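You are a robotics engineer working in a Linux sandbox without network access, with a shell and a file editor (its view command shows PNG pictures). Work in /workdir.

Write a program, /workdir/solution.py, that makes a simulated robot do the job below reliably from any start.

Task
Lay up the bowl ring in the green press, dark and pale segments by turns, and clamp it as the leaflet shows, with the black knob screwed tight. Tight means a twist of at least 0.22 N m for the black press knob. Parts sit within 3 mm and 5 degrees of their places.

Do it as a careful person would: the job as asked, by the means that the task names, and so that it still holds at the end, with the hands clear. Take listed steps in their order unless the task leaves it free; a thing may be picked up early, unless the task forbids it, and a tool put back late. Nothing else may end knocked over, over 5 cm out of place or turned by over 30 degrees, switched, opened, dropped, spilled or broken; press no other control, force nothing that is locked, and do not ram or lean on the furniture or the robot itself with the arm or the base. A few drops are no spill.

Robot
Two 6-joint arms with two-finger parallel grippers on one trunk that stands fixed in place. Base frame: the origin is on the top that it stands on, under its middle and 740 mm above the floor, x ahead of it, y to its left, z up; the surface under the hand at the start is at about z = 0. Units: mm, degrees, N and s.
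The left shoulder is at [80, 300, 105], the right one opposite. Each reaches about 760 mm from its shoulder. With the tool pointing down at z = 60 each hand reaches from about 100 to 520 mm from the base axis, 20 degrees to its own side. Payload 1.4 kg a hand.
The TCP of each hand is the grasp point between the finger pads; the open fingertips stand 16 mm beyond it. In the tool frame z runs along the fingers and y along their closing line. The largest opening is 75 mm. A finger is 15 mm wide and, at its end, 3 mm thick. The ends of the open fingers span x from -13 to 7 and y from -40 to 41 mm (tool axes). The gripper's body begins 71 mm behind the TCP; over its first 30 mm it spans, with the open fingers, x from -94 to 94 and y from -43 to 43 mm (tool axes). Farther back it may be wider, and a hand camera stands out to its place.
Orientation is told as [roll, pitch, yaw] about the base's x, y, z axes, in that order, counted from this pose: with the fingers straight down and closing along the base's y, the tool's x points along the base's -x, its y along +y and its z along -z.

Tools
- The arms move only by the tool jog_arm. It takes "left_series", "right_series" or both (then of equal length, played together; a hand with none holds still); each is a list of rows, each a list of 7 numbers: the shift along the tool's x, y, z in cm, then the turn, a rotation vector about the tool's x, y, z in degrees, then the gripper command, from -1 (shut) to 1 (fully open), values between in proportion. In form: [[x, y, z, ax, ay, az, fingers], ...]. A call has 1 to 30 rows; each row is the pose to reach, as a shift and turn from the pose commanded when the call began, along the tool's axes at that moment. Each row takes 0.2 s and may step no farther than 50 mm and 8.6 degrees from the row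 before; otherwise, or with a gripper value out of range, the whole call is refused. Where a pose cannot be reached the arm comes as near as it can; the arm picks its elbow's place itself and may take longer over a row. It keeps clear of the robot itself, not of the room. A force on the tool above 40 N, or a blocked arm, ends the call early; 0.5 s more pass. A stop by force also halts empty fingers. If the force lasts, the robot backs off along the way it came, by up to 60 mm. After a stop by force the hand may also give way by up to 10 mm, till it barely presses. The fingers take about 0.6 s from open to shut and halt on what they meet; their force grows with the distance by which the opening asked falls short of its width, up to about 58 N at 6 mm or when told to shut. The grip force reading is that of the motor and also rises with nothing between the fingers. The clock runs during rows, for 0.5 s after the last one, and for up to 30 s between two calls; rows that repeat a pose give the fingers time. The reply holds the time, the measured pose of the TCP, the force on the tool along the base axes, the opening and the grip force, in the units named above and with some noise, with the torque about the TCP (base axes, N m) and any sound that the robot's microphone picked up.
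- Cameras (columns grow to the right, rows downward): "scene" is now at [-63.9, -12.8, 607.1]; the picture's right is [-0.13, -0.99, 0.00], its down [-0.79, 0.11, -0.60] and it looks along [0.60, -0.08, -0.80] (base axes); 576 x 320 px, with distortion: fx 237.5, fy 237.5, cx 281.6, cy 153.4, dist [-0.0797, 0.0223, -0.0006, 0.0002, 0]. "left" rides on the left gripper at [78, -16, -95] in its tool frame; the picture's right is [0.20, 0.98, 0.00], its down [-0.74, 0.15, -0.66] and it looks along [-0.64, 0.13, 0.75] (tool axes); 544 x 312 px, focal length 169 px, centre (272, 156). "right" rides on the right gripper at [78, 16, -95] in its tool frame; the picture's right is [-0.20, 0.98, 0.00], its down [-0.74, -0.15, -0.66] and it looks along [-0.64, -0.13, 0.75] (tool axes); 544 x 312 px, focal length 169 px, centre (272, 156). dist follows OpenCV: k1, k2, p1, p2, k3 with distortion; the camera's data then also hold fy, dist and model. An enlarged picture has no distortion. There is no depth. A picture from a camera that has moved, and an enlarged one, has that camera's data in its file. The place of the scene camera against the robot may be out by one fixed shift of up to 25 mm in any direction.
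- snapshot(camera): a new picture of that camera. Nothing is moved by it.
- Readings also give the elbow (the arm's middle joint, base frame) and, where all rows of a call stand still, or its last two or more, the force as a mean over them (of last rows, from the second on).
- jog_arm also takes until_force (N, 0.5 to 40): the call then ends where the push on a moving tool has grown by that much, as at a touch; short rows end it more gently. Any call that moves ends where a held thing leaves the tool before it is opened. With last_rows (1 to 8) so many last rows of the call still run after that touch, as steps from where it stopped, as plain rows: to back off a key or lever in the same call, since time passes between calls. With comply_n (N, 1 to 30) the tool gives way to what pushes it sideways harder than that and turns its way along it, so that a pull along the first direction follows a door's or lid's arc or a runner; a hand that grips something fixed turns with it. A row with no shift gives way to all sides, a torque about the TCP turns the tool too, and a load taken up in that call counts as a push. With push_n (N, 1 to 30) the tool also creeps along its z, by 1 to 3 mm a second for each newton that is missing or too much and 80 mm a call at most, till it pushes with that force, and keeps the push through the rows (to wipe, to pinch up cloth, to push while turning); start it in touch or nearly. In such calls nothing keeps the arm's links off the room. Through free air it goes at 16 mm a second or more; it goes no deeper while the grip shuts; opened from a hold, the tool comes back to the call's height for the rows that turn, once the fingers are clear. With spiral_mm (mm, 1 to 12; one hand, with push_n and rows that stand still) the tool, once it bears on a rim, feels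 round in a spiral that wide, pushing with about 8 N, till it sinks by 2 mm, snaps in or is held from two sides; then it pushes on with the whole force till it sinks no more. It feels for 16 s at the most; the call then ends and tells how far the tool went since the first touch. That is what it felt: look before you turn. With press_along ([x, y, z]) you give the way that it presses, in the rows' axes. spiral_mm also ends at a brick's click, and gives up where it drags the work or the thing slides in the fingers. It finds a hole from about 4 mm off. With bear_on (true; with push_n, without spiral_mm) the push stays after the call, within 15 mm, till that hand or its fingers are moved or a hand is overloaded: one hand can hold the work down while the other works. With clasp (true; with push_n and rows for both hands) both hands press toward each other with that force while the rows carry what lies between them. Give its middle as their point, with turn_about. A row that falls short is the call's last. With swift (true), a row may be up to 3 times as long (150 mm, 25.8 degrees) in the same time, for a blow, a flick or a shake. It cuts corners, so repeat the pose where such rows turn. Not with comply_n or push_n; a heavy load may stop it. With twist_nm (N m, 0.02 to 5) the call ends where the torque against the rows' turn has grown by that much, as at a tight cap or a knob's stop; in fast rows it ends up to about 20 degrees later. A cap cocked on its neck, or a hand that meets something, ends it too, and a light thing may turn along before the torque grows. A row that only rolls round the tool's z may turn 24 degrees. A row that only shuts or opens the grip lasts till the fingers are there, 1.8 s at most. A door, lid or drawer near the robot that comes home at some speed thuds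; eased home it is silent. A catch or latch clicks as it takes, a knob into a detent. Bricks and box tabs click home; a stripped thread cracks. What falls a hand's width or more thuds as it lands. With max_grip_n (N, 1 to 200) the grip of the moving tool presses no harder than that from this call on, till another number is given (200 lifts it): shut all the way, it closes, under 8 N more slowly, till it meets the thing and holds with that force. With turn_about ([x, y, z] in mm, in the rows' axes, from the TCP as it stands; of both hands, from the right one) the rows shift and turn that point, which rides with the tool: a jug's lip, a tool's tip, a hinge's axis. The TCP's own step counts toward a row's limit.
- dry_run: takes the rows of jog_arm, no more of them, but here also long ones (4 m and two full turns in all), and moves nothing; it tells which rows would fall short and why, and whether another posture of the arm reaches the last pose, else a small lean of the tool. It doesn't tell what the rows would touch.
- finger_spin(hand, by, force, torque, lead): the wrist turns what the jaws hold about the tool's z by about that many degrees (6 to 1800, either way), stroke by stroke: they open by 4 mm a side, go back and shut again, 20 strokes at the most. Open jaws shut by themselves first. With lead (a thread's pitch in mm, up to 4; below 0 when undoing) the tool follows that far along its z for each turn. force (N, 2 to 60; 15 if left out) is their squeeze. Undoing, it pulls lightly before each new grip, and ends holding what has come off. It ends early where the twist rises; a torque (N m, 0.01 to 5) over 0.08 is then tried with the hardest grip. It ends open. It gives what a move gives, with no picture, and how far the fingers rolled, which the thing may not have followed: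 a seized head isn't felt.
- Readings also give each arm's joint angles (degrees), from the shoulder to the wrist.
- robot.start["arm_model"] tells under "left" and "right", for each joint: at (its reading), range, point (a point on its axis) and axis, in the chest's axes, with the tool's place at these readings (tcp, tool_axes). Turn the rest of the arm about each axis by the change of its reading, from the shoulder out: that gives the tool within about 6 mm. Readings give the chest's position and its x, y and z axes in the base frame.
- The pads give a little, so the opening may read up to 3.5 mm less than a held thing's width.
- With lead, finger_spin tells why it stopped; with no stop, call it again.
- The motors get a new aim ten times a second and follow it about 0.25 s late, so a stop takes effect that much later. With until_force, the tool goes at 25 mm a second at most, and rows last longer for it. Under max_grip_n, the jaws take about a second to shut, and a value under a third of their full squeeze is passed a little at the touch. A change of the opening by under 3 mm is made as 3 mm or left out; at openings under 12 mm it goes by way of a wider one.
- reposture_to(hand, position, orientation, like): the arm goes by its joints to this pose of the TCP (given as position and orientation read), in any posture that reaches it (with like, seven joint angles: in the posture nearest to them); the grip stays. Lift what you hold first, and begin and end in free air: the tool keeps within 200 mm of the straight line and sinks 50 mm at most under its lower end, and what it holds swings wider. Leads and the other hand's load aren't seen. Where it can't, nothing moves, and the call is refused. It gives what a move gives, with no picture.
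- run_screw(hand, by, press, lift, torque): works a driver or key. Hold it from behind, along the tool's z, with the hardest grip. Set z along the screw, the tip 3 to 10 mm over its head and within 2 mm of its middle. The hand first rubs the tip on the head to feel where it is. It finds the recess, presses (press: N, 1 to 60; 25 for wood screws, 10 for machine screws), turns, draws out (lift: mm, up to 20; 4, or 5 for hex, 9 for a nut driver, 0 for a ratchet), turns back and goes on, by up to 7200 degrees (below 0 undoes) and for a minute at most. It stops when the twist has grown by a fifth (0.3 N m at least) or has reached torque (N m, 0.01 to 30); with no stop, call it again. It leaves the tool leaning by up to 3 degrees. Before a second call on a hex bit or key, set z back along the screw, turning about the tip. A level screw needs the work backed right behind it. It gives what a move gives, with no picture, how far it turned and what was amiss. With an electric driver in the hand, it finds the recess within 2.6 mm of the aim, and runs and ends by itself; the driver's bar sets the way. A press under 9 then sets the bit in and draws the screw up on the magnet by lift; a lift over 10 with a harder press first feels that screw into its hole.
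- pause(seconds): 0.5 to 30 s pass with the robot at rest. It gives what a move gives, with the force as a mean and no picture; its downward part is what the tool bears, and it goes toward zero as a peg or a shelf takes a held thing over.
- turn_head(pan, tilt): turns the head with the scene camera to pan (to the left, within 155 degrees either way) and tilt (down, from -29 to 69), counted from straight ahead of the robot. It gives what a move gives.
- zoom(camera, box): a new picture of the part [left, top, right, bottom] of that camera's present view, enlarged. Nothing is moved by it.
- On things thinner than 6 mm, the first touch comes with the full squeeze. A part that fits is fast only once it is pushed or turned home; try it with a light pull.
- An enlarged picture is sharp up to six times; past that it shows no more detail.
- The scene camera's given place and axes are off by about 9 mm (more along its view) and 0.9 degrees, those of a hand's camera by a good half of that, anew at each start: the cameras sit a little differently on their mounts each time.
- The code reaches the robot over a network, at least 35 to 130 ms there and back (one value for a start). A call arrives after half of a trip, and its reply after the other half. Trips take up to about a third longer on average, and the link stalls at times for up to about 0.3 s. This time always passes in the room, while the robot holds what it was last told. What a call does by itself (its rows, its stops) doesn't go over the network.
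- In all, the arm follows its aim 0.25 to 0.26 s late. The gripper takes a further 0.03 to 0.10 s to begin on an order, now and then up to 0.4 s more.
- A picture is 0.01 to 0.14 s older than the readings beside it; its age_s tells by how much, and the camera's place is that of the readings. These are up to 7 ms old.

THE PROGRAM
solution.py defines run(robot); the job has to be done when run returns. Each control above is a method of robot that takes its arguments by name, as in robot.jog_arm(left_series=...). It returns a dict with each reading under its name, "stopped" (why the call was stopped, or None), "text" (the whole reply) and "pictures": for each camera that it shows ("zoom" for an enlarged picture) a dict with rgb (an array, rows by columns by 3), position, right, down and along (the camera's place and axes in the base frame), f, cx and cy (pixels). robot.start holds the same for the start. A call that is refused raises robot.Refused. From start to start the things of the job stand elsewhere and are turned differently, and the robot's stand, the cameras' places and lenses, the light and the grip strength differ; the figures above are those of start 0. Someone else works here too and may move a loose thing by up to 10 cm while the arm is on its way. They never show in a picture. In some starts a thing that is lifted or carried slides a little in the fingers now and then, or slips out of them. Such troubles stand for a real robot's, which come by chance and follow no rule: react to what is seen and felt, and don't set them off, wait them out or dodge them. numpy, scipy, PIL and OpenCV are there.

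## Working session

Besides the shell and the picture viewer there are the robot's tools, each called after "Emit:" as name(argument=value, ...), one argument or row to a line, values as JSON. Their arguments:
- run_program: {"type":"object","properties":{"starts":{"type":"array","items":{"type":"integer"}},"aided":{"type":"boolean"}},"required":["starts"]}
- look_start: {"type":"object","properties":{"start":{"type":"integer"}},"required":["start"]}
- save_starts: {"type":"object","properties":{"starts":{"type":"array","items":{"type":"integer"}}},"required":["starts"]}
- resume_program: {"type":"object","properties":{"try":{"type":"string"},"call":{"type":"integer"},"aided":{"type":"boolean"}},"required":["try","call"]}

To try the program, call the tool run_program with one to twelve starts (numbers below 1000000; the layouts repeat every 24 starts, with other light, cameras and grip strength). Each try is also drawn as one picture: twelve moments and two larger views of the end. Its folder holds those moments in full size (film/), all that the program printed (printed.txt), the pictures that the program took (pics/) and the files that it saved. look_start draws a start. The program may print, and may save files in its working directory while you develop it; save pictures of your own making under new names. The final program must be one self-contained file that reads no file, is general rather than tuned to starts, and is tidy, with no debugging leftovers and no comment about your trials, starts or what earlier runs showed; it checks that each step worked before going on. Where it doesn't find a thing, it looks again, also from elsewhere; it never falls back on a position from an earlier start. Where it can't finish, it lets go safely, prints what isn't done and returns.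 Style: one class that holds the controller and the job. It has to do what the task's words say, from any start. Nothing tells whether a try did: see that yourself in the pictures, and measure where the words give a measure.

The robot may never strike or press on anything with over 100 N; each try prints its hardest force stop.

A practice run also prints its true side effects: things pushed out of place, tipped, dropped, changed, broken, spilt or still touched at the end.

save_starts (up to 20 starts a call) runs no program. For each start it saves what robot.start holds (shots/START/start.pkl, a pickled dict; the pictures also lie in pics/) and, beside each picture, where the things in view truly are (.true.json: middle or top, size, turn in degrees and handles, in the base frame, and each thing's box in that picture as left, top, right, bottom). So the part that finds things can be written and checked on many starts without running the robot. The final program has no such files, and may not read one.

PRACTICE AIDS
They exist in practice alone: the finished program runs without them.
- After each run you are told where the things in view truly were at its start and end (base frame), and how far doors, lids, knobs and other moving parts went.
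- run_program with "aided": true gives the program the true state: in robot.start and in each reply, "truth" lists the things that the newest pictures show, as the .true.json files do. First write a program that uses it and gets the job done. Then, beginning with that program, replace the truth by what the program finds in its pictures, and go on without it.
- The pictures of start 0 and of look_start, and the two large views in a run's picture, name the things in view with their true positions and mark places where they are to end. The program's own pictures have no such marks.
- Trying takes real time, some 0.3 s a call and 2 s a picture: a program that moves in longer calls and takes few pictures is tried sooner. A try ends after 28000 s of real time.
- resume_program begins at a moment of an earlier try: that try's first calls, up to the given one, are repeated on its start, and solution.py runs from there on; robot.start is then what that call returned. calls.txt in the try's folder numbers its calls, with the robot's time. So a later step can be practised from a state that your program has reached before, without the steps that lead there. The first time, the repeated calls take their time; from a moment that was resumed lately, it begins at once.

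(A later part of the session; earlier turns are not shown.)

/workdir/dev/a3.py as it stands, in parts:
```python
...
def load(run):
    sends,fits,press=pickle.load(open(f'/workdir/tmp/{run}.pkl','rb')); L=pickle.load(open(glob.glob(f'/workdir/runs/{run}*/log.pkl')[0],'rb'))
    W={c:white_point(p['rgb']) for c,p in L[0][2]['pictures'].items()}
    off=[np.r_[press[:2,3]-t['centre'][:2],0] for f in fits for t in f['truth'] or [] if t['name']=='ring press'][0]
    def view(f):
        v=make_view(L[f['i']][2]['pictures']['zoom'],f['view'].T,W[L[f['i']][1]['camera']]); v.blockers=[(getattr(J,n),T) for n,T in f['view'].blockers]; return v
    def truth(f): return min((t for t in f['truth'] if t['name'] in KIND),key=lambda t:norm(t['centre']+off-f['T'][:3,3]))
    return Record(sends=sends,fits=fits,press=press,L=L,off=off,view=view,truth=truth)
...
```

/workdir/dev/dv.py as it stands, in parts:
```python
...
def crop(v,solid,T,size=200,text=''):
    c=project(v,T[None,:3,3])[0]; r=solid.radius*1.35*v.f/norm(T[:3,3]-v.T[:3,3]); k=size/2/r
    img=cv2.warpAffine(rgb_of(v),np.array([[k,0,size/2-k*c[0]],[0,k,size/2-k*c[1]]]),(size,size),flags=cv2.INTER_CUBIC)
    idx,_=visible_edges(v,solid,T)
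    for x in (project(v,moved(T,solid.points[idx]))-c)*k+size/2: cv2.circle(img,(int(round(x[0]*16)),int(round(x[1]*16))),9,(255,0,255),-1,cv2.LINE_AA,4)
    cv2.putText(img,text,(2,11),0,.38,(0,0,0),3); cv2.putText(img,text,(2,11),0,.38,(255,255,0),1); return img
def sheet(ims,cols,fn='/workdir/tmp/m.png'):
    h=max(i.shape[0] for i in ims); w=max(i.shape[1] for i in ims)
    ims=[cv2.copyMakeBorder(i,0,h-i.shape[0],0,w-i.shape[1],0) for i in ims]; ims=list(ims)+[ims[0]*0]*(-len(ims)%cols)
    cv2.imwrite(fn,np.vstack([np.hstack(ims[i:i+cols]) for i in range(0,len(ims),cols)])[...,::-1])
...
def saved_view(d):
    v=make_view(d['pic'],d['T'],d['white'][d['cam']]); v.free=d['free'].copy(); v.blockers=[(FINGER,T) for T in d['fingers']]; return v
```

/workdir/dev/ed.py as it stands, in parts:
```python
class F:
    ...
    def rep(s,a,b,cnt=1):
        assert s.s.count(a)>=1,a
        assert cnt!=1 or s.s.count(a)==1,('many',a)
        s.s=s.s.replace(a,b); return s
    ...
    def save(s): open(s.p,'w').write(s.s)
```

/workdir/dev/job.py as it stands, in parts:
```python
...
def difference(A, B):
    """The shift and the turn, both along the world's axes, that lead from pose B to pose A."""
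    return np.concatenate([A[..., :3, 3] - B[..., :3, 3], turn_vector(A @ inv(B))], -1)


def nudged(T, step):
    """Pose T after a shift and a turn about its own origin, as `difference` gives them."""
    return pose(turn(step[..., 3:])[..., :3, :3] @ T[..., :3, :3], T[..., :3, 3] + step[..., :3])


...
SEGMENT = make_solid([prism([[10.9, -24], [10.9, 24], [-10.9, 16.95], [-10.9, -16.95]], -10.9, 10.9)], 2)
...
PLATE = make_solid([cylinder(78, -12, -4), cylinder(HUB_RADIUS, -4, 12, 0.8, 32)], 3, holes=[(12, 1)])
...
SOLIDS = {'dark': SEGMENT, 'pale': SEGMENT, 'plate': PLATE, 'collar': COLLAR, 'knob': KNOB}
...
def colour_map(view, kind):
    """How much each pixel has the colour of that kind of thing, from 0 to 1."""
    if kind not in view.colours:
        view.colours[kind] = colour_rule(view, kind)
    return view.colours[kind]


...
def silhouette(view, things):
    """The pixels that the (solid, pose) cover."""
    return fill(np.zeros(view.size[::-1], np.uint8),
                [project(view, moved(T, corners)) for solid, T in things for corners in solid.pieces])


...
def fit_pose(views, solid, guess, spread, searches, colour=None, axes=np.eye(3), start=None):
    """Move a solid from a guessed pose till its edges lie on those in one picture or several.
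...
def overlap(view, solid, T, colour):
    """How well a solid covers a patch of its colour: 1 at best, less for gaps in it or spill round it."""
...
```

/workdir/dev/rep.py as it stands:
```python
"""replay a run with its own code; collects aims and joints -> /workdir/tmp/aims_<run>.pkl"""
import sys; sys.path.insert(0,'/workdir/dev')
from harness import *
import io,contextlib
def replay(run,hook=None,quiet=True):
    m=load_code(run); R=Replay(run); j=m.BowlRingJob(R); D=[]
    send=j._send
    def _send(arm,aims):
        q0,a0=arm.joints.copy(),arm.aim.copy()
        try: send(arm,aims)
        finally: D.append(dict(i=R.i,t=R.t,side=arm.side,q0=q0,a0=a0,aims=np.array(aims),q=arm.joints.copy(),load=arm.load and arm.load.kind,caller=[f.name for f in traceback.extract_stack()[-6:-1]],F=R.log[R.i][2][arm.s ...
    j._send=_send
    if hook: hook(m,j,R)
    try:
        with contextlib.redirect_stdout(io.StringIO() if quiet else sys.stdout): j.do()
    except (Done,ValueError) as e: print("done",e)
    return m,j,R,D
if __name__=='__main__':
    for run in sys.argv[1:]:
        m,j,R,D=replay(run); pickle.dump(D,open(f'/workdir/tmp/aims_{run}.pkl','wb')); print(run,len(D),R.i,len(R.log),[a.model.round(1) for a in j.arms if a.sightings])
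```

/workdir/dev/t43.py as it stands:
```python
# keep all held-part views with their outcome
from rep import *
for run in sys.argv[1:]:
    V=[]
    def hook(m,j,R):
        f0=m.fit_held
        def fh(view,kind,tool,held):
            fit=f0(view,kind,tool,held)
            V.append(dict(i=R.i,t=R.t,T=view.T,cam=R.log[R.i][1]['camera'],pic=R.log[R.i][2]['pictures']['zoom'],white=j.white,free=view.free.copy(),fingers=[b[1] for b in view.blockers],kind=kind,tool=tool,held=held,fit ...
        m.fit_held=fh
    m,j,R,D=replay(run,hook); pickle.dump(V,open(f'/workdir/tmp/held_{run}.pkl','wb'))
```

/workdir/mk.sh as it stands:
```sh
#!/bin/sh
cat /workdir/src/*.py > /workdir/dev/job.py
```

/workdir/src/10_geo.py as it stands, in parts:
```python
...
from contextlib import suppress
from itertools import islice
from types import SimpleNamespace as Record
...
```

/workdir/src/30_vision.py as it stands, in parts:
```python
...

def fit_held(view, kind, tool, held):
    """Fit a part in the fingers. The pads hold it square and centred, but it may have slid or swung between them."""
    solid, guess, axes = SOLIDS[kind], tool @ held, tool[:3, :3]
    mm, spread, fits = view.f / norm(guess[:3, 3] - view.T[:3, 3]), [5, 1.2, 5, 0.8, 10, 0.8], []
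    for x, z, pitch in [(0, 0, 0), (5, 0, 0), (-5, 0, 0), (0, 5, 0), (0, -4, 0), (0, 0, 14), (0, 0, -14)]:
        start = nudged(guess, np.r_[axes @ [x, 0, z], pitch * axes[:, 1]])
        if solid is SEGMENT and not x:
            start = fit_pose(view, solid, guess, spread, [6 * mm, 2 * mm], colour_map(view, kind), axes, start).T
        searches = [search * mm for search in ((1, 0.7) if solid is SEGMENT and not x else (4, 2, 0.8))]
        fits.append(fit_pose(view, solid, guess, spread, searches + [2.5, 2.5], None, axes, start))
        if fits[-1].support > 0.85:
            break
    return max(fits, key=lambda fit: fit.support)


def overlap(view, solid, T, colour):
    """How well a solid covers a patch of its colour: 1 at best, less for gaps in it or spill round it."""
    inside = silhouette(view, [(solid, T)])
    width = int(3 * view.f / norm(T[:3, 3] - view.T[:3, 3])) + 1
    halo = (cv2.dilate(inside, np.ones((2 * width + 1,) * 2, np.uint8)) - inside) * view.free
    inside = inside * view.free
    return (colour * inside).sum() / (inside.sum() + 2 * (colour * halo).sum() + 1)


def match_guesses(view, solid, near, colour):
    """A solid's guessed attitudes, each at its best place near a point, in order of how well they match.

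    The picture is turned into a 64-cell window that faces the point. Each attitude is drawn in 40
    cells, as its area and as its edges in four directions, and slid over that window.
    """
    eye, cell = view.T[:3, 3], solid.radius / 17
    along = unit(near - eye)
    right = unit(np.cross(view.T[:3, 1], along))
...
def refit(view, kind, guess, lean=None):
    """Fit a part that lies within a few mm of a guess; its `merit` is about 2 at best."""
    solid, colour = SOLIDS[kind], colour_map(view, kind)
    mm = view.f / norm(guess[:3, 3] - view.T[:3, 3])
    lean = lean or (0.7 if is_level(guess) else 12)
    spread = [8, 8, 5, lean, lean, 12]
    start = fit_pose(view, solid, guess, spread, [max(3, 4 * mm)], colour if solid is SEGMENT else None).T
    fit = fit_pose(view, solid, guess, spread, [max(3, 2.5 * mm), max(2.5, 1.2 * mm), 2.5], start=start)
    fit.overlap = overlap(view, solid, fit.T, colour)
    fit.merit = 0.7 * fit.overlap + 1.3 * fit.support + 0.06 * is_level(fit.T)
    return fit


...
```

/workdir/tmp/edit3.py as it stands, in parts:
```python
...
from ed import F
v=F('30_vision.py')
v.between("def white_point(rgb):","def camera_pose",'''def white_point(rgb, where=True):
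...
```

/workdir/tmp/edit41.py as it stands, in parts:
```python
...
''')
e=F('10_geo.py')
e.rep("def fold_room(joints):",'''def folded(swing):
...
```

View /workdir/tmp/m.png

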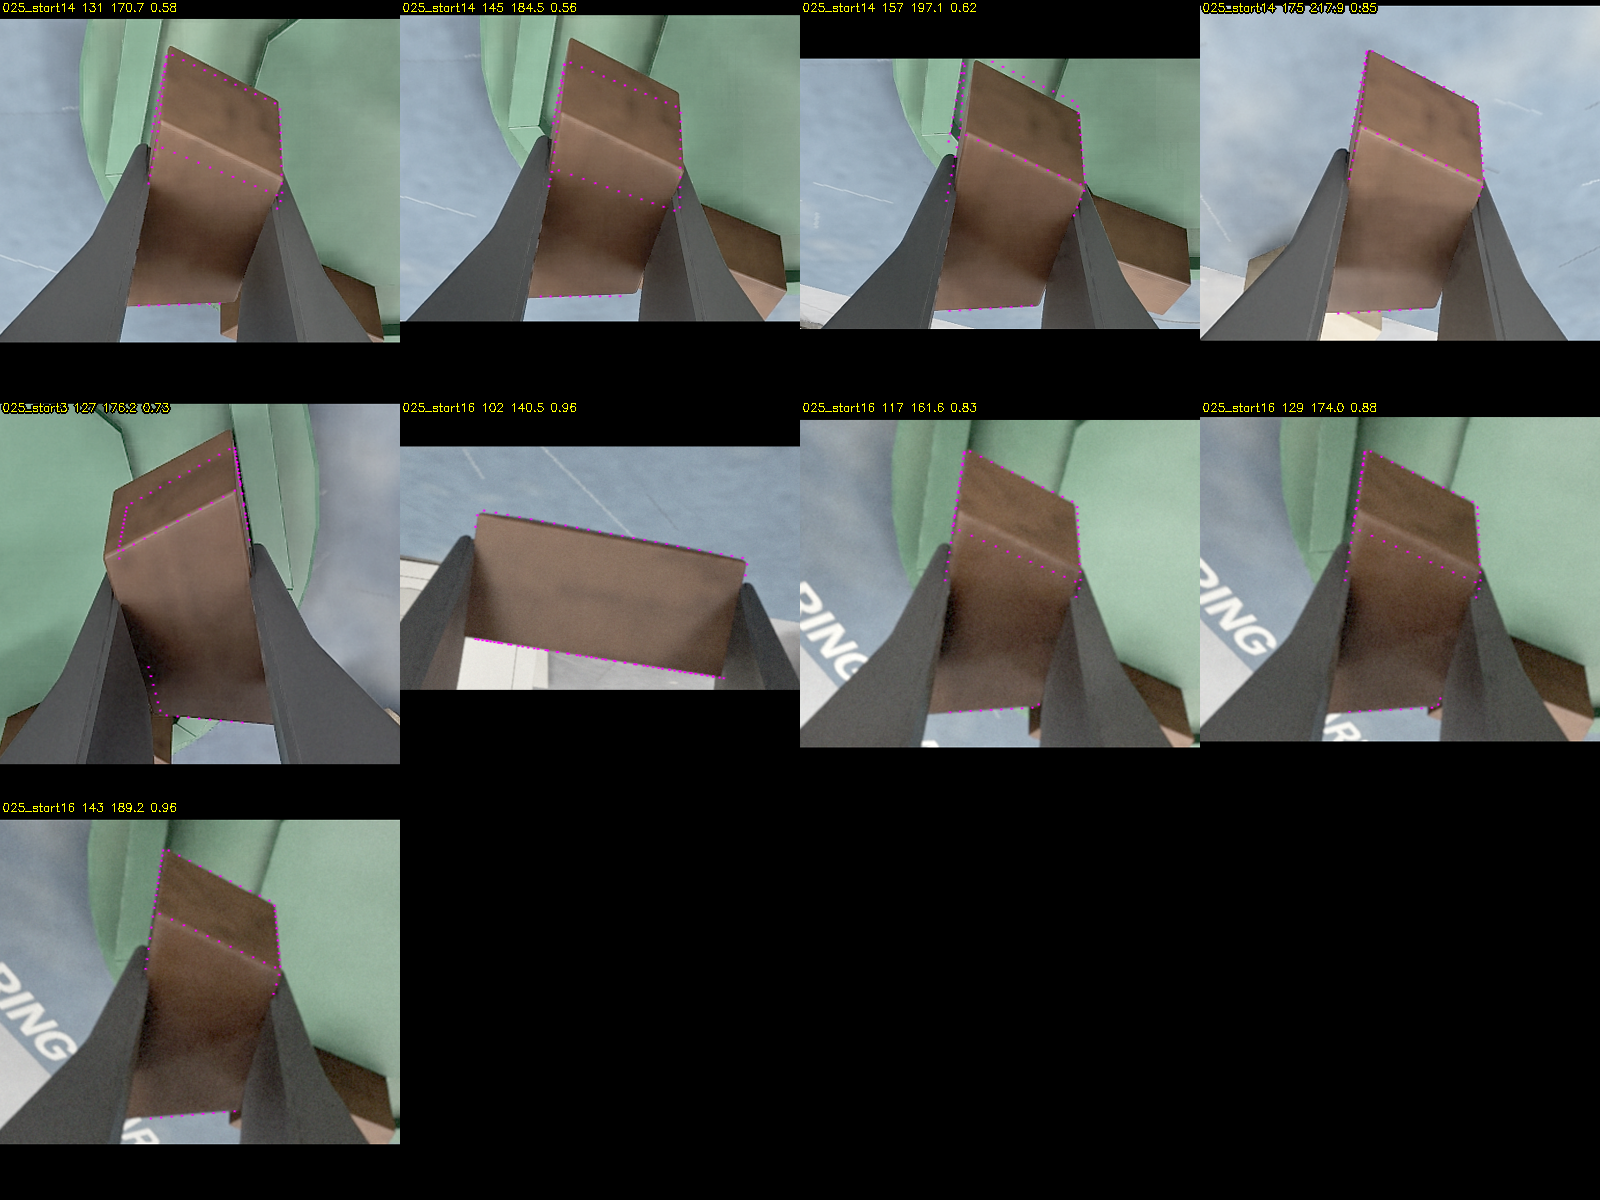

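```bash
cd /workdir/dev && export OMP_NUM_THREADS=1 && ( (python t43.py 023_start2 023_start3 023_start11) & (python t43.py 023_start1 023_start7 023_start9); wait) 2>&1 | tail -3
cat > t45.py <<'E'
# oracle for the held fit: many starts
from dv import *
import glob
rng=np.random.default_rng(0); out={}
def one(view,kind,tool,held,x,z,pitch,mode):
    solid, guess, axes = SOLIDS[kind], tool @ held, tool[:3, :3]
    mm, spread = view.f / norm(guess[:3, 3] - view.T[:3, 3]), [5, 1.2, 5, 0.8, 10, 0.8]
    start = nudged(guess, np.r_[axes @ [x, 0, z], pitch * axes[:, 1]])
    if mode==0: start = fit_pose(view, solid, guess, spread, [6 * mm, 2 * mm], colour_map(view, kind), axes, start).T; s=(1,.7)
    if mode==1: s=(4,2,.8)
    if mode==2: s=(2,1,.7)
    f=fit_pose(view, solid, guess, spread, [a*mm for a in s] + [2.5, 2.5], None, axes, start); f.overlap=overlap(view,solid,f.T,colour_map(view,kind)); return f
if __name__=='__main__':
  for f in sorted(glob.glob('/workdir/tmp/held_02*.pkl'))[int(sys.argv[1])::2]:
    for d in pickle.load(open(f,'rb')):
        if SOLIDS[d['kind']] is not SEGMENT: continue
        v=saved_view(d); t=time.time()
        F=[one(v,d['kind'],d['tool'],d['held'],*rng.uniform(-1,1,3)*[6,5,14],i%3) for i in range(30)]
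        b=max(F,key=lambda f:f.support+f.overlap); e=difference(inv(d['tool'])@d['fit'],inv(d['tool'])@b.T)
        out[f[18:-4],d['i']]=(b.T,b.support,b.overlap)
        if norm(e[:3])>1.2 or abs(e[4])>3: print(f[18:-4],d['i'],d['kind'],round(d['support'],2),round(overlap(v,SEGMENT,d['fit'],colour_map(v,d['kind'])),2),'->',round(b.support,2),round(b.overlap,2),e,[sum(norm(difference(g.T,b.T)[:3])<1 for g in F[k::3]) for k in range(3)],round(time.time()-t,1),flush=True)
  pickle.dump(out,open(f'/workdir/tmp/oracle{sys.argv[1]}.pkl','wb')); print(len(out))
E
time (python t45.py 0 & python t45.py 1; wait)
```

```text
023_start3 79 dark 0.86 0.87 -> 0.87 0.87 [-0.43 -0.14  0.27 -1.06  3.03 -0.34] [np.int64(10), np.int64(5), np.int64(5)] 0.2
023_start7 37 dark 0.97 0.73 -> 0.89 0.93 [ 13.48   0.44 -12.83  -0.34  22.35  -0.72] [np.int64(3), np.int64(0), np.int64(0)] 0.2
023_start7 74 dark 0.93 0.62 -> 0.95 0.62 [-0.61 -0.06  1.11  0.03 -2.36 -0.4 ] [np.int64(0), np.int64(2), np.int64(3)] 0.2
023_start9 77 dark 0.89 0.91 -> 0.93 0.9 [-2.68 -1.19  2.41  1.6  -5.23  0.55] [np.int64(0), np.int64(0), np.int64(1)] 0.2
023_start9 269 pale 0.87 0.7 -> 0.72 0.92 [ -6.45  -0.38   5.71  -0.2  -13.5   -0.17] [np.int64(10), np.int64(5), np.int64(6)] 0.2
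023_start9 275 pale 0.85 0.72 -> 0.74 0.95 [-10.3   -0.71   9.11  -0.34  -3.3    0.5 ] [np.int64(3), np.int64(5), np.int64(0)] 0.2
025_start14 39 dark 0.83 0.6 -> 0.71 0.75 [ 3.02  0.78 12.14  0.54 32.2  -1.7 ] [np.int64(1), np.int64(0), np.int64(0)] 0.2
025_start14 56 dark 0.87 0.74 -> 0.77 0.85 [ 16.5   -0.53 -16.51   1.35  26.98   0.11] [np.int64(0), np.int64(1), np.int64(0)] 0.2
025_start14 131 dark 0.58 0.72 -> 0.89 0.7 [-0.31  0.11 -1.05  0.54  5.32 -0.51] [np.int64(2), np.int64(0), np.int64(0)] 0.2
025_start14 145 dark 0.56 0.7 -> 0.87 0.63 [-1.19  0.02 -2.75  0.86 13.6  -0.63] [np.int64(0), np.int64(2), np.int64(2)] 0.2
025_start14 157 dark 0.62 0.52 -> 0.65 0.79 [13.02 -1.37  5.29  0.95  1.9  -0.02] [np.int64(2), np.int64(0), np.int64(0)] 0.2
025_start16 117 dark 0.83 0.67 -> 0.97 0.67 [ 0.78 -0.11 -1.83  0.15  5.9   0.16] [np.int64(3), np.int64(5), np.int64(3)] 0.2
025_start16 129 dark 0.88 0.56 -> 0.94 0.56 [ 0.64 -0.16 -1.42 -0.18  3.93  0.29] [np.int64(2), np.int64(0), np.int64(2)] 0.2
025_start19 94 dark 0.8 0.62 -> 0.93 0.59 [-1.15 -0.03  3.07 -0.09  2.29 -0.33] [np.int64(2), np.int64(1), np.int64(0)] 0.2
025_start2 76 dark 0.71 0.79 -> 0.88 0.79 [ 0.71 -0.21 -1.25 -0.06  1.76  0.23] [np.int64(2), np.int64(7), np.int64(3)] 0.2
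86
93
real	0m19.943s
user	0m37.643s
sys	0m0.192s
```

```bash
cd /workdir/dev && export OMP_NUM_THREADS=1 && cat > t46.py <<'E'
from t45 import *
import itertools
res={}
for f in sorted(glob.glob('/workdir/tmp/held_02*.pkl'))[int(sys.argv[1])::2]:
    for d in pickle.load(open(f,'rb')):
        v=saved_view(d); t=time.time(); seg=SOLIDS[d['kind']] is SEGMENT; F=[]
        if not seg and d['i']%3: continue
        for x,z,p,m in itertools.product((-8,-4,0,4,8),(-6,-3,0,3,6),(-16,-8,0,8,16),(0,1,2) if seg else (1,2)):
            g=one(v,d['kind'],d['tool'],d['held'],x,z,p,m); ins=silhouette(v,[(SOLIDS[d['kind']],g.T)])*v.free
            F.append(dict(s=(x,z,p,m),T=g.T,support=g.support,count=g.count,overlap=g.overlap,inside=(colour_map(v,d['kind'])*ins).sum()/(ins.sum()+1),e=difference(inv(d['tool'])@g.T,d['held'])))
        res[f[18:-4],d['i']]=(d['kind'],F,time.time()-t)
pickle.dump(res,open(f'/workdir/tmp/grid{sys.argv[1]}.pkl','wb'))
E
time (python t46.py 0 & python t46.py 1; wait)
cat > t47.py <<'E'
from dv import *
import glob
G={}; [G.update(pickle.load(open(f'/workdir/tmp/grid{k}.pkl','rb'))) for k in (0,1)]
D={(f[18:-4],d['i']):d for f in sorted(glob.glob('/workdir/tmp/held_02*.pkl')) for d in pickle.load(open(f,'rb'))}
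def score(g): return g['support']+.15*g['overlap']-.012*((g['e']/[5,1.2,5,.8,10,.8])**2).sum()
if __name__=='__main__':
  ims=[]
  for key,(kind,F,t) in G.items():
    d=D[key]; b=max(F,key=score); e=difference(inv(d['tool'])@d['fit'],inv(d['tool'])@b['T'])
    if norm(e[:3])>1.2 or abs(e[4])>3:
        print(key,kind,round(d['support'],2),'->',round(b['support'],2),b['count'],round(b['overlap'],2),round(b['inside'],2),b['e'],e,sum(norm(difference(g['T'],b['T'])[:3])<1 for g in F),round(t,1))
        v=saved_view(d); v.rgb=255*(v.rgb/255)**.6; ims+=[crop(v,SOLIDS[kind],T,260,f"{key[0]} {key[1]} {s:.2f}") for T,s in((d['fit'],d['support']),(b['T'],b['support']))]
  sheet(ims[:36],6)
E
python t47.py
```

```text
('023_start7', 74) dark 0.93 -> 0.95 63 0.62 0.62 [-0.64  0.22 -2.18  0.22  1.38  0.8 ] [-0.61 -0.06  1.11  0.03 -2.35 -0.4 ] 40 2.6
('025_start10', 267) pale 0.76 -> 0.83 56 0.96 0.97 [ 0.99 -0.49 -4.75 -1.32 -3.46  0.63] [-0.12  0.36  2.27  0.91  4.55 -0.75] 47 2.6
('025_start10', 351) collar 0.87 -> 0.91 47 0.83 0.83 [-1.23 -0.41 -0.65 -0.08  4.17  0.03] [ 0.03 -0.01 -0.09 -0.02 -4.45  0.09] 123 1.5
('025_start15', 257) pale 0.83 -> 0.87 83 0.87 0.87 [-1.68  2.65  0.96  0.85 -0.87  0.74] [ 0.55  0.19 -1.21  0.45 -0.31  0.02] 54 2.3
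('025_start15', 315) pale 0.9 -> 0.85 88 0.68 0.99 [ -2.12  -0.75  -1.8   -0.31 -10.76  -0.95] [ 1.57 -0.74  1.49  3.35 10.49  2.46] 11 2.8
('025_start19', 94) dark 0.8 -> 0.93 55 0.59 0.59 [-2.06  0.27 -3.53  0.55 -2.06  1.76] [-1.15 -0.03  3.08 -0.09  2.29 -0.34] 49 2.6
('023_start11', 116) dark 0.94 -> 0.99 82 0.89 0.99 [-4.31 -0.16  2.81 -0.65 -6.28 -0.1 ] [ 3.36  0.3  -2.36 -0.28  7.47 -0.42] 3 2.7
('023_start11', 274) pale 0.86 -> 0.86 69 0.59 0.78 [ -5.36  -2.31   4.98  -0.62 -15.81   0.32] [ 5.27  2.65 -3.58 -2.35 15.06 -1.15] 7 2.7
('023_start9', 77) dark 0.89 -> 0.93 72 0.9 0.9 [-0.21 -0.78 -0.13 -0.09 -2.29 -0.08] [-2.68 -1.18  2.41  1.6  -5.23  0.54] 14 2.5
('023_start9', 275) pale 0.85 -> 0.88 70 0.71 0.98 [-0.01 -0.04 -0.05  0.46 -0.22  0.06] [-1.52 -0.04  0.83  0.16 -5.06 -0.33] 23 2.7
('025_start14', 131) dark 0.58 -> 0.89 71 0.7 0.7 [ 0.69  0.83  0.85 -0.09 -0.33  0.02] [-0.03 -0.03 -1.66  0.44  6.76 -0.31] 20 2.5
('025_start14', 145) dark 0.56 -> 0.88 70 0.63 0.63 [ 0.05  0.06  1.64 -0.41 -6.7   0.14] [-1.18  0.02 -2.76  0.86 13.6  -0.63] 31 2.5
('025_start14', 157) dark 0.62 -> 0.89 70 0.56 0.56 [  1.42  -0.15   2.21  -0.94 -12.18   0.82] [ 3.88 -1.62 -4.39  2.35  1.14 -0.07] 26 2.6
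('025_start16', 117) dark 0.83 -> 0.98 72 0.67 0.67 [ 1.07 -1.18 -1.2   0.2   0.27 -0.55] [ 0.78 -0.11 -1.83  0.15  5.9   0.16] 83 2.7
('025_start16', 129) dark 0.88 -> 0.97 71 0.55 0.55 [-1.16  0.36  2.46 -0.14 -6.71 -0.25] [ 0.89 -0.21 -2.14 -0.08  6.81  0.38] 23 2.8
('025_start2', 76) dark 0.71 -> 0.88 69 0.79 0.79 [-0.25 -0.87 -0.11  0.47  0.04 -0.31] [ 0.71 -0.21 -1.25 -0.06  1.76  0.23] 71 2.5
('025_start2', 128) dark 0.85 -> 0.9 48 0.93 0.96 [-2.85 -0.14  0.23  0.02 -6.08  0.14] [ 1.87 -0.86 -0.91  0.41  5.91  0.37] 3 2.7
('025_start3', 127) dark 0.73 -> 0.83 74 0.76 0.76 [ 1.93  0.92 -1.23 -0.48  1.14  0.32] [-6.31  0.15  7.29  1.54 -8.15 -0.22] 105 2.4
real	5m26.166s
user	10m13.744s
sys	0m0.700s
```

View /workdir/tmp/m.png

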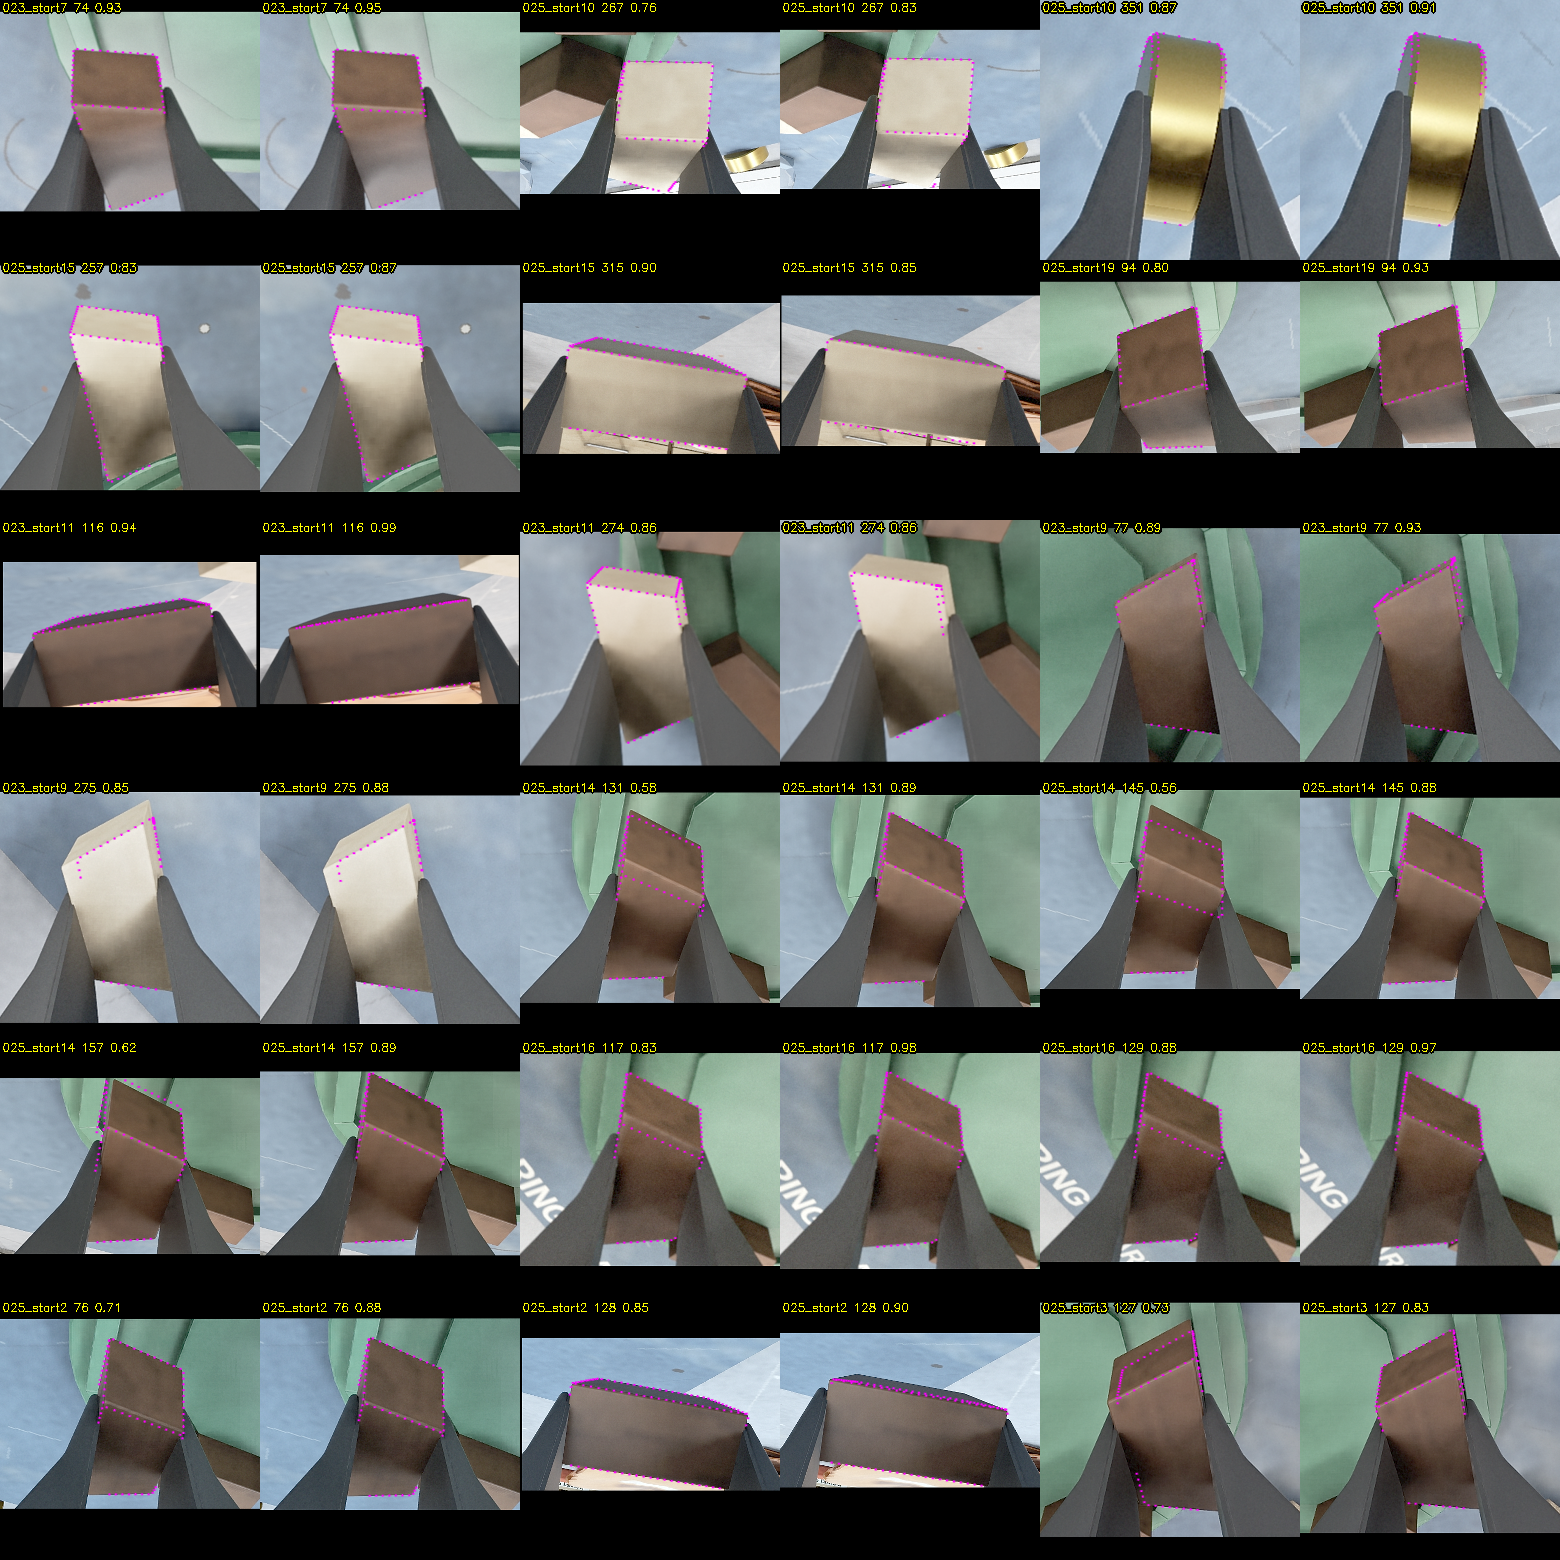

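```bash
cd /workdir/dev && export OMP_NUM_THREADS=1 && sed -i "s|^def score.*|def score(g): return g['count']*(g['support']-.5)/np.float64(g['n0'])+.5*g['overlap']-.012*((g['e']/[5,1.2,5,.8,10,.8])**2).sum()\nfor _k,(_,_F,_) in G.items():\n    _n=np.median([g['count'] for g in _F])\n    for g in _F: g['n0']=_n|" t47.py && python t47.py
```

```text
('023_start2', 254) pale 0.86 -> 0.86 71 0.89 0.89 [-0.55 -0.75 -0.47  0.44  1.96  0.08] [ 0.74 -0.1  -0.9  -0.18 -3.28  0.02] 15 2.6
('023_start7', 74) dark 0.93 -> 0.94 65 0.62 0.62 [-0.56  0.25 -2.3   0.25  1.64  0.77] [-0.68 -0.08  1.23  0.01 -2.62 -0.37] 42 2.6
('025_start10', 351) collar 0.87 -> 0.91 47 0.83 0.83 [-1.23 -0.41 -0.65 -0.08  4.17  0.03] [ 0.03 -0.01 -0.09 -0.02 -4.45  0.09] 123 1.5
('025_start15', 82) dark 0.98 -> 0.94 73 0.67 0.67 [ 1.91 -0.81 -1.67  0.42  2.39 -0.11] [-0.76  0.28  1.32 -0.21 -2.26 -0.58] 23 2.5
('025_start15', 257) pale 0.83 -> 0.87 83 0.87 0.87 [-1.68  2.65  0.96  0.85 -0.87  0.74] [ 0.55  0.19 -1.21  0.45 -0.31  0.02] 54 2.3
('025_start15', 315) pale 0.9 -> 0.85 88 0.68 0.99 [ -2.12  -0.75  -1.8   -0.31 -10.76  -0.95] [ 1.57 -0.74  1.49  3.35 10.49  2.46] 11 2.8
('025_start19', 94) dark 0.8 -> 0.85 65 0.61 0.61 [-2.02  0.4  -2.19  0.33  1.52  1.05] [-1.19 -0.16  1.74  0.18 -1.29  0.35] 22 2.6
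('025_start20', 199) pale 0.99 -> 0.92 74 0.98 0.98 [ 2.69 -0.04 -0.17  0.86  6.98  0.21] [-1.06 -0.12 -0.62 -0.48 -7.81 -0.3 ] 48 2.8
('023_start11', 116) dark 0.94 -> 0.99 82 0.89 0.99 [-4.31 -0.16  2.81 -0.65 -6.28 -0.1 ] [ 3.36  0.3  -2.36 -0.28  7.47 -0.42] 3 2.7
('023_start9', 77) dark 0.89 -> 0.93 72 0.9 0.9 [-0.21 -0.78 -0.13 -0.09 -2.29 -0.08] [-2.68 -1.18  2.41  1.6  -5.23  0.54] 14 2.5
('023_start9', 269) pale 0.87 -> 0.67 76 0.94 0.95 [ 1.34  0.1  -1.58 -0.71 -1.47  0.23] [ -6.1    0.19   5.19   2.52 -14.33   0.69] 119 2.6
('023_start9', 275) pale 0.85 -> 0.88 70 0.71 0.98 [-0.01 -0.04 -0.05  0.46 -0.22  0.06] [-1.52 -0.04  0.83  0.16 -5.06 -0.33] 23 2.7
('025_start14', 116) dark 0.94 -> 0.82 71 0.97 0.97 [-0.12  0.51 -1.31  0.23  0.69  0.41] [-0.69  0.19 -0.07  0.48 -3.81  0.17] 225 2.4
('025_start14', 131) dark 0.58 -> 0.89 71 0.7 0.7 [ 0.69  0.83  0.85 -0.09 -0.33  0.02] [-0.03 -0.03 -1.66  0.44  6.76 -0.31] 20 2.5
('025_start14', 145) dark 0.56 -> 0.88 70 0.63 0.63 [ 0.05  0.06  1.64 -0.41 -6.7   0.14] [-1.18  0.02 -2.76  0.86 13.6  -0.63] 31 2.5
('025_start14', 157) dark 0.62 -> 0.89 70 0.56 0.56 [  1.42  -0.15   2.21  -0.94 -12.18   0.82] [ 3.88 -1.62 -4.39  2.35  1.14 -0.07] 26 2.6
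('025_start16', 82) dark 0.96 -> 0.94 74 0.82 0.82 [ 1.73 -0.93 -1.61  0.43  0.08 -0.15] [ -4.96   0.66   4.35  -0.77 -10.22  -0.18] 50 2.3
('025_start16', 117) dark 0.83 -> 0.98 72 0.67 0.67 [ 1.07 -1.18 -1.2   0.2   0.27 -0.55] [ 0.78 -0.11 -1.83  0.15  5.9   0.16] 83 2.7
('025_start16', 129) dark 0.88 -> 0.97 71 0.55 0.55 [-1.16  0.36  2.46 -0.14 -6.71 -0.25] [ 0.89 -0.21 -2.14 -0.08  6.81  0.38] 23 2.8
('025_start2', 76) dark 0.71 -> 0.88 69 0.79 0.79 [-0.25 -0.87 -0.11  0.47  0.04 -0.31] [ 0.71 -0.21 -1.25 -0.06  1.76  0.23] 71 2.5
('025_start3', 127) dark 0.73 -> 0.83 74 0.76 0.76 [ 1.93  0.92 -1.23 -0.48  1.14  0.32] [-6.31  0.15  7.29  1.54 -8.15 -0.22] 105 2.4
```

View /workdir/tmp/m.png

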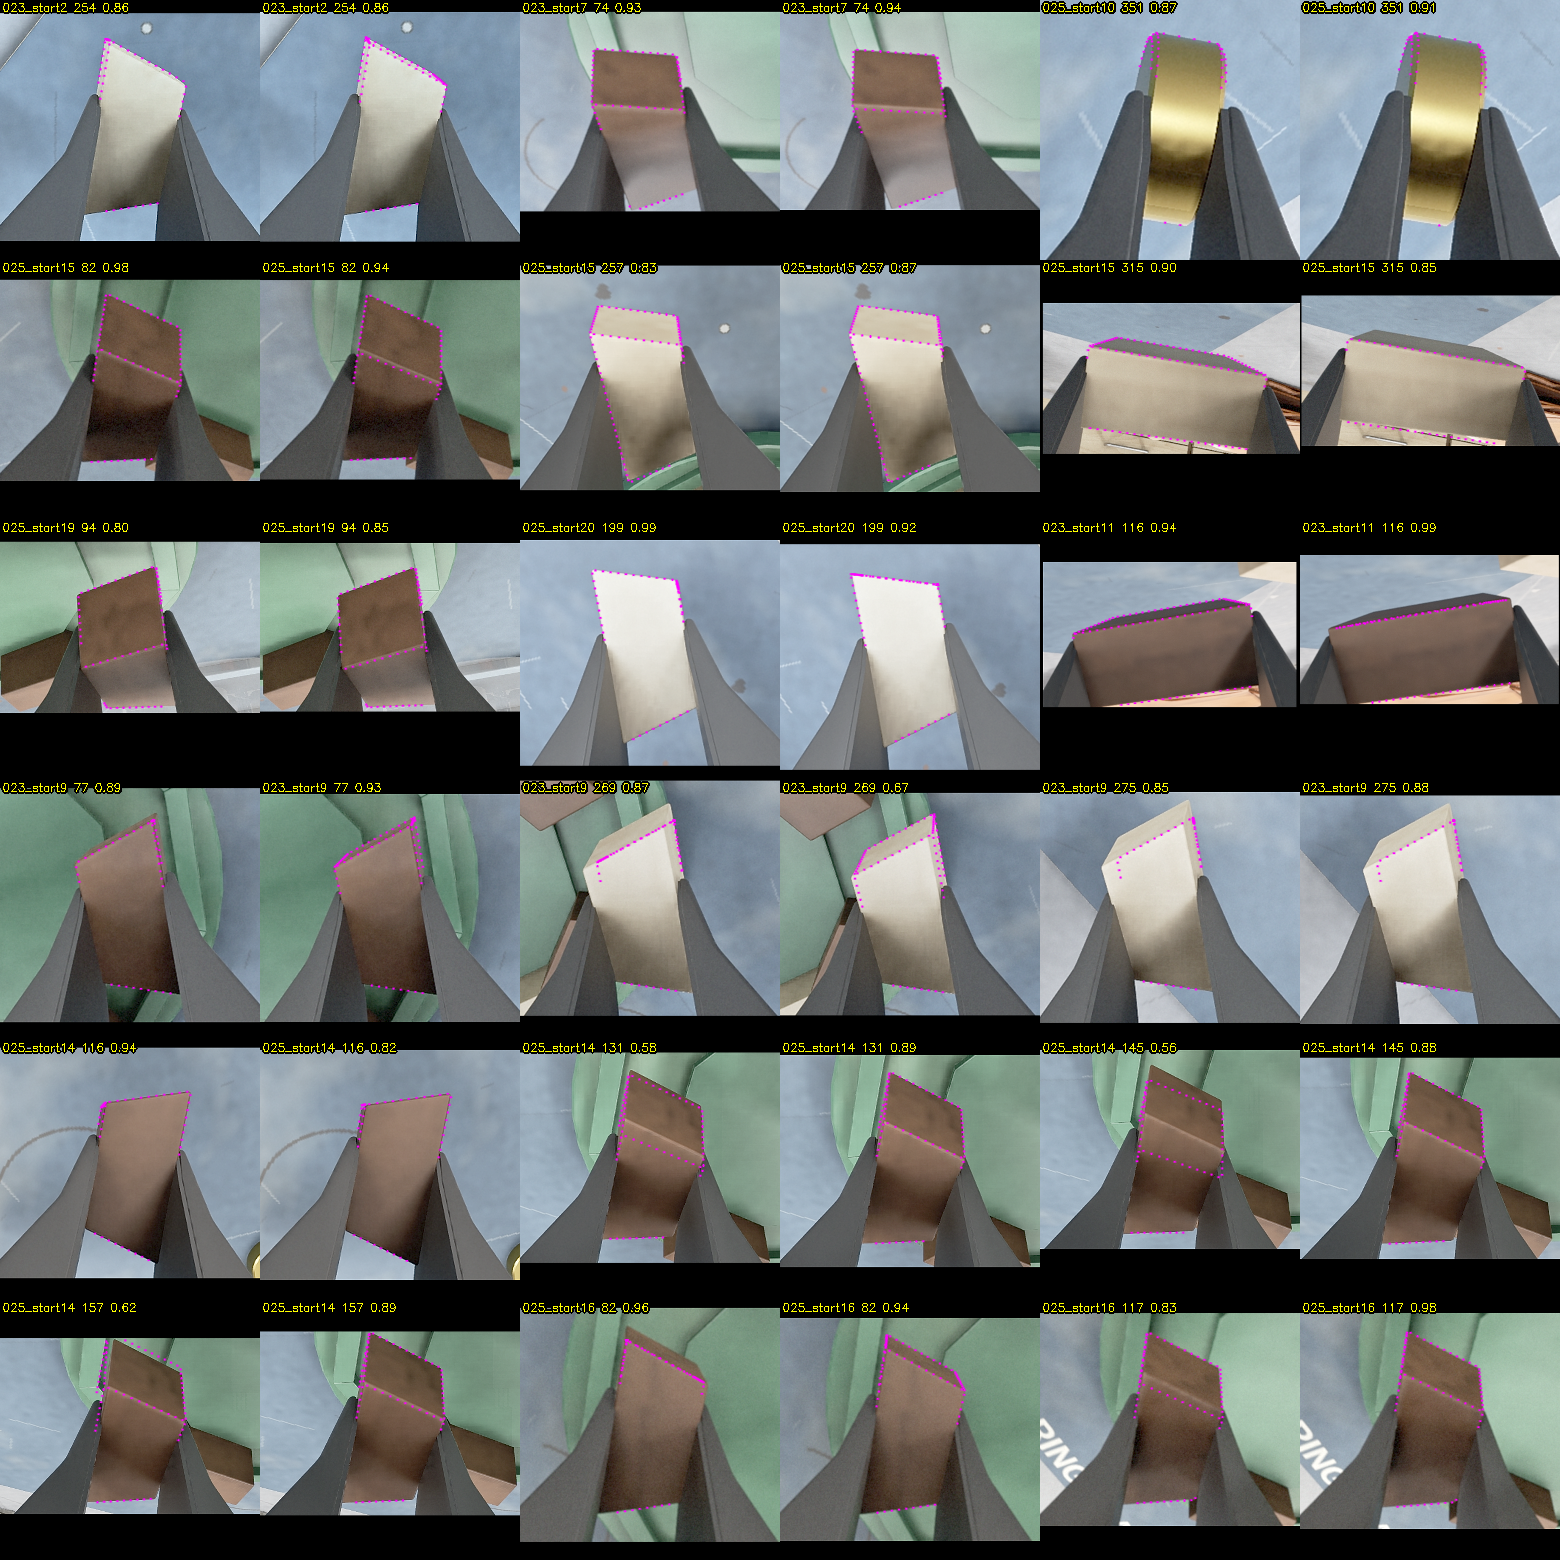

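```bash
cd /workdir/dev && export OMP_NUM_THREADS=1 && cat > t48.py <<'E'
from t47 import *
import itertools
for xs,zs,ps,ms in [((-4,0,4),(-3,0,3),(-8,0,8),(0,2)),((-4,0,4),(-3,0,3),(-8,0,8),(0,1)),((-4,0,4),(-3,0,3),(-8,0,8),(1,2)),((-4,0,4),(-3,0,3),(-16,-8,0,8,16),(0,2)),((-4,0,4),(-3,0,3),(-16,-8,0,8,16),(1,)),((-4,0,4),(-3,0,3),(-16,-8,0,8,16),(2,)),((-4,0,4),(-3,0,3),(-16,-8,0,8,16),(0,1)),((-4,0,4),(-6,0,6),(-8,0,8),(0,1))]:
    bad=[]
    for key,(kind,F,t) in G.items():
        b=max(F,key=score); c=max((g for g in F if g['s'][0] in xs and g['s'][1] in zs and g['s'][2] in ps and g['s'][3] in ms),key=score); e=difference(c['T'],b['T'])
        if norm(e[:3])>1.3 or norm(e[3:])>4: bad.append((key[0][-2:],key[1],round(score(b)-score(c),2)))
    print(xs,zs,ps,ms,len(G),len(bad),[(a,b,float(c)) for a,b,c in bad])
print({k:np.mean([t for kind,F,t in G.values() if kind==k]) for k in SOLIDS})
E
python t48.py
```

```text
(-4, 0, 4) (-3, 0, 3) (-8, 0, 8) (0, 2) 233 3 [('t7', 74, 0.0), ('11', 116, 0.04), ('14', 99, 0.04)]
(-4, 0, 4) (-3, 0, 3) (-8, 0, 8) (0, 1) 233 5 [('t7', 74, 0.0), ('10', 351, 0.0), ('15', 315, 0.04), ('11', 116, 0.04), ('14', 145, 0.23)]
(-4, 0, 4) (-3, 0, 3) (-8, 0, 8) (1, 2) 233 5 [('t7', 74, 0.0), ('19', 94, 0.02), ('11', 116, 0.04), ('14', 131, 0.22), ('16', 211, 0.08)]
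(-4, 0, 4) (-3, 0, 3) (-16, -8, 0, 8, 16) (0, 2) 233 2 [('t7', 74, 0.0), ('14', 99, 0.04)]
(-4, 0, 4) (-3, 0, 3) (-16, -8, 0, 8, 16) (1,) 233 9 [('t7', 74, 0.0), ('15', 257, 0.05), ('15', 315, 0.04), ('11', 116, 0.04), ('11', 130, 0.27), ('14', 131, 0.21), ('14', 145, 0.27), ('16', 129, 0.24), ('16', 211, 0.11)]
(-4, 0, 4) (-3, 0, 3) (-16, -8, 0, 8, 16) (2,) 233 6 [('t7', 74, 0.0), ('19', 94, 0.03), ('11', 116, 0.03), ('14', 99, 0.04), ('14', 131, 0.22), ('16', 211, 0.08)]
(-4, 0, 4) (-3, 0, 3) (-16, -8, 0, 8, 16) (0, 1) 233 5 [('t7', 74, 0.0), ('15', 257, 0.05), ('15', 315, 0.04), ('20', 239, 0.01), ('14', 145, 0.23)]
(-4, 0, 4) (-6, 0, 6) (-8, 0, 8) (0, 1) 233 7 [('t2', 254, 0.09), ('10', 351, 0.0), ('15', 82, 0.03), ('15', 315, 0.01), ('11', 116, 0.04), ('t9', 275, 0.09), ('14', 157, 0.27)]
{'dark': np.float64(2.541650508039741), 'pale': np.float64(2.6265114157698877), 'plate': np.float64(2.93721762825461), 'collar': np.float64(2.0590668082237245), 'knob': np.float64(3.472038142821368)}
```

```bash
cd /workdir && cat dev/ed.py && cat > tmp/edit44.py <<'E'
import sys; sys.path.insert(0,'/workdir/dev')
from ed import F
f=F('10_geo.py'); f.rep("from itertools import islice","from itertools import islice, product"); f.save()
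f=F('30_vision.py')
s=open('/workdir/src/30_vision.py').read()
a=s.index("def fit_held"); b=s.index("def overlap"); c=s.index("def match_guesses")
new='''def fit_held(view, kind, tool, held):
    """Fit a part in the fingers. The pads hold it square and centred, but it may have slid or swung between them."""
    solid, colour, guess, axes = SOLIDS[kind], colour_map(view, kind), tool @ held, tool[:3, :3]
    mm, spread, fits = view.f / norm(guess[:3, 3] - view.T[:3, 3]), [5, 1.2, 5, 0.8, 10, 0.8], []
    for x, z, pitch in product((-4, 0, 4), (-3, 0, 3), (-8, 0, 8)):
        start = nudged(guess, np.r_[axes @ [x, 0, z], pitch * axes[:, 1]])
        rough = fit_pose(view, solid, guess, spread, [6 * mm, 2 * mm], colour if solid is SEGMENT else None, axes, start)
        fits += [fit_pose(view, solid, guess, spread, [search * mm, 0.7 * mm, 2.5, 2.5], None, axes, T)
                 for T, search in ((start, 2), (rough.T, 1))]
    usual_count = np.median([fit.count for fit in fits]) + 1

    def score(fit):
        stray = norm(difference(inv(tool) @ fit.T, held) / spread)
        return fit.count / usual_count * (fit.support - 0.5) + 0.5 * overlap(view, solid, fit.T, colour) - 0.012 * stray ** 2

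    return max(fits, key=score)


'''
s=s[:a]+s[b:c]+new+s[c:]
s=s.replace("""    start = fit_pose(view, solid, guess, spread, [max(3, 4 * mm)], colour if solid is SEGMENT else None).T
""","""    searches = [max(3, search * mm) for search in ((9, 4) if solid is PLATE else (4,))]
    start = fit_pose(view, solid, guess, spread, searches, colour if solid is SEGMENT else None).T
""")
open('/workdir/src/30_vision.py','w').write(s)
E
python tmp/edit44.py && ./mk.sh && cd dev && export OMP_NUM_THREADS=1 && cat > t49.py <<'E'
from t47 import *
ts=[]
for n,(key,d) in enumerate(D.items()):
    if n%2!=int(sys.argv[1]): continue
    v=saved_view(d); t=time.time(); f=fit_held(v,d['kind'],d['tool'],d['held']); ts.append(time.time()-t)
    ref=max(G[key][1],key=score)['T'] if key in G else d['fit']; e=difference(inv(d['tool'])@f.T,inv(d['tool'])@ref)
    if norm(e[:3])>(1.3 if SOLIDS[d['kind']] is SEGMENT else .5) or norm(e[3:])>4: print(key,d['kind'],key in G,round(d['support'],2),round(f.support,2),e,flush=True)
print(np.mean(ts),max(ts))
E
python t49.py 0 & python t49.py 1; wait
```

```text
class F:
    def __init__(s,name): s.p='/workdir/src/'+name; s.s=open(s.p).read()
    def rep(s,a,b,cnt=1):
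        assert s.s.count(a)>=1,a
        assert cnt!=1 or s.s.count(a)==1,('many',a)
        s.s=s.s.replace(a,b); return s
    def between(s,a,b,new):
        i=s.s.index(a); k=s.s.index(b,i); s.s=s.s[:i]+new+s.s[k:]; return s
    def save(s): open(s.p,'w').write(s.s)
('023_start11', 116) dark True 0.94 0.94 [ 3.37  0.29 -2.38 -0.28  7.46 -0.42]
('023_start7', 74) dark True 0.93 0.94 [-0.68 -0.08  1.22 -0.01 -2.62 -0.37]
('023_start9', 275) pale True 0.85 0.71 [ 6.46  0.34 -5.68 -0.06 13.72  0.3 ]
('025_start15', 82) dark True 0.98 0.98 [-0.76  0.28  1.32 -0.21 -2.27 -0.58]
('025_start15', 315) pale True 0.9 0.86 [-1.47  0.58  1.87 -0.04  1.14  0.23]
('025_start16', 475) knob False 0.78 0.58 [-0.85  1.72  2.29 -6.88 -2.07 -0.05]
('025_start2', 128) dark True 0.85 0.86 [-4.25  2.04  3.95 -0.3  -5.08 -0.18]
('025_start2', 311) plate False 0.54 0.58 [-0.42  0.07  0.58 -0.14  0.68 -0.48]
0.4277967873741599 0.8417644500732422
0.4301545591915355 0.8213675022125244
```

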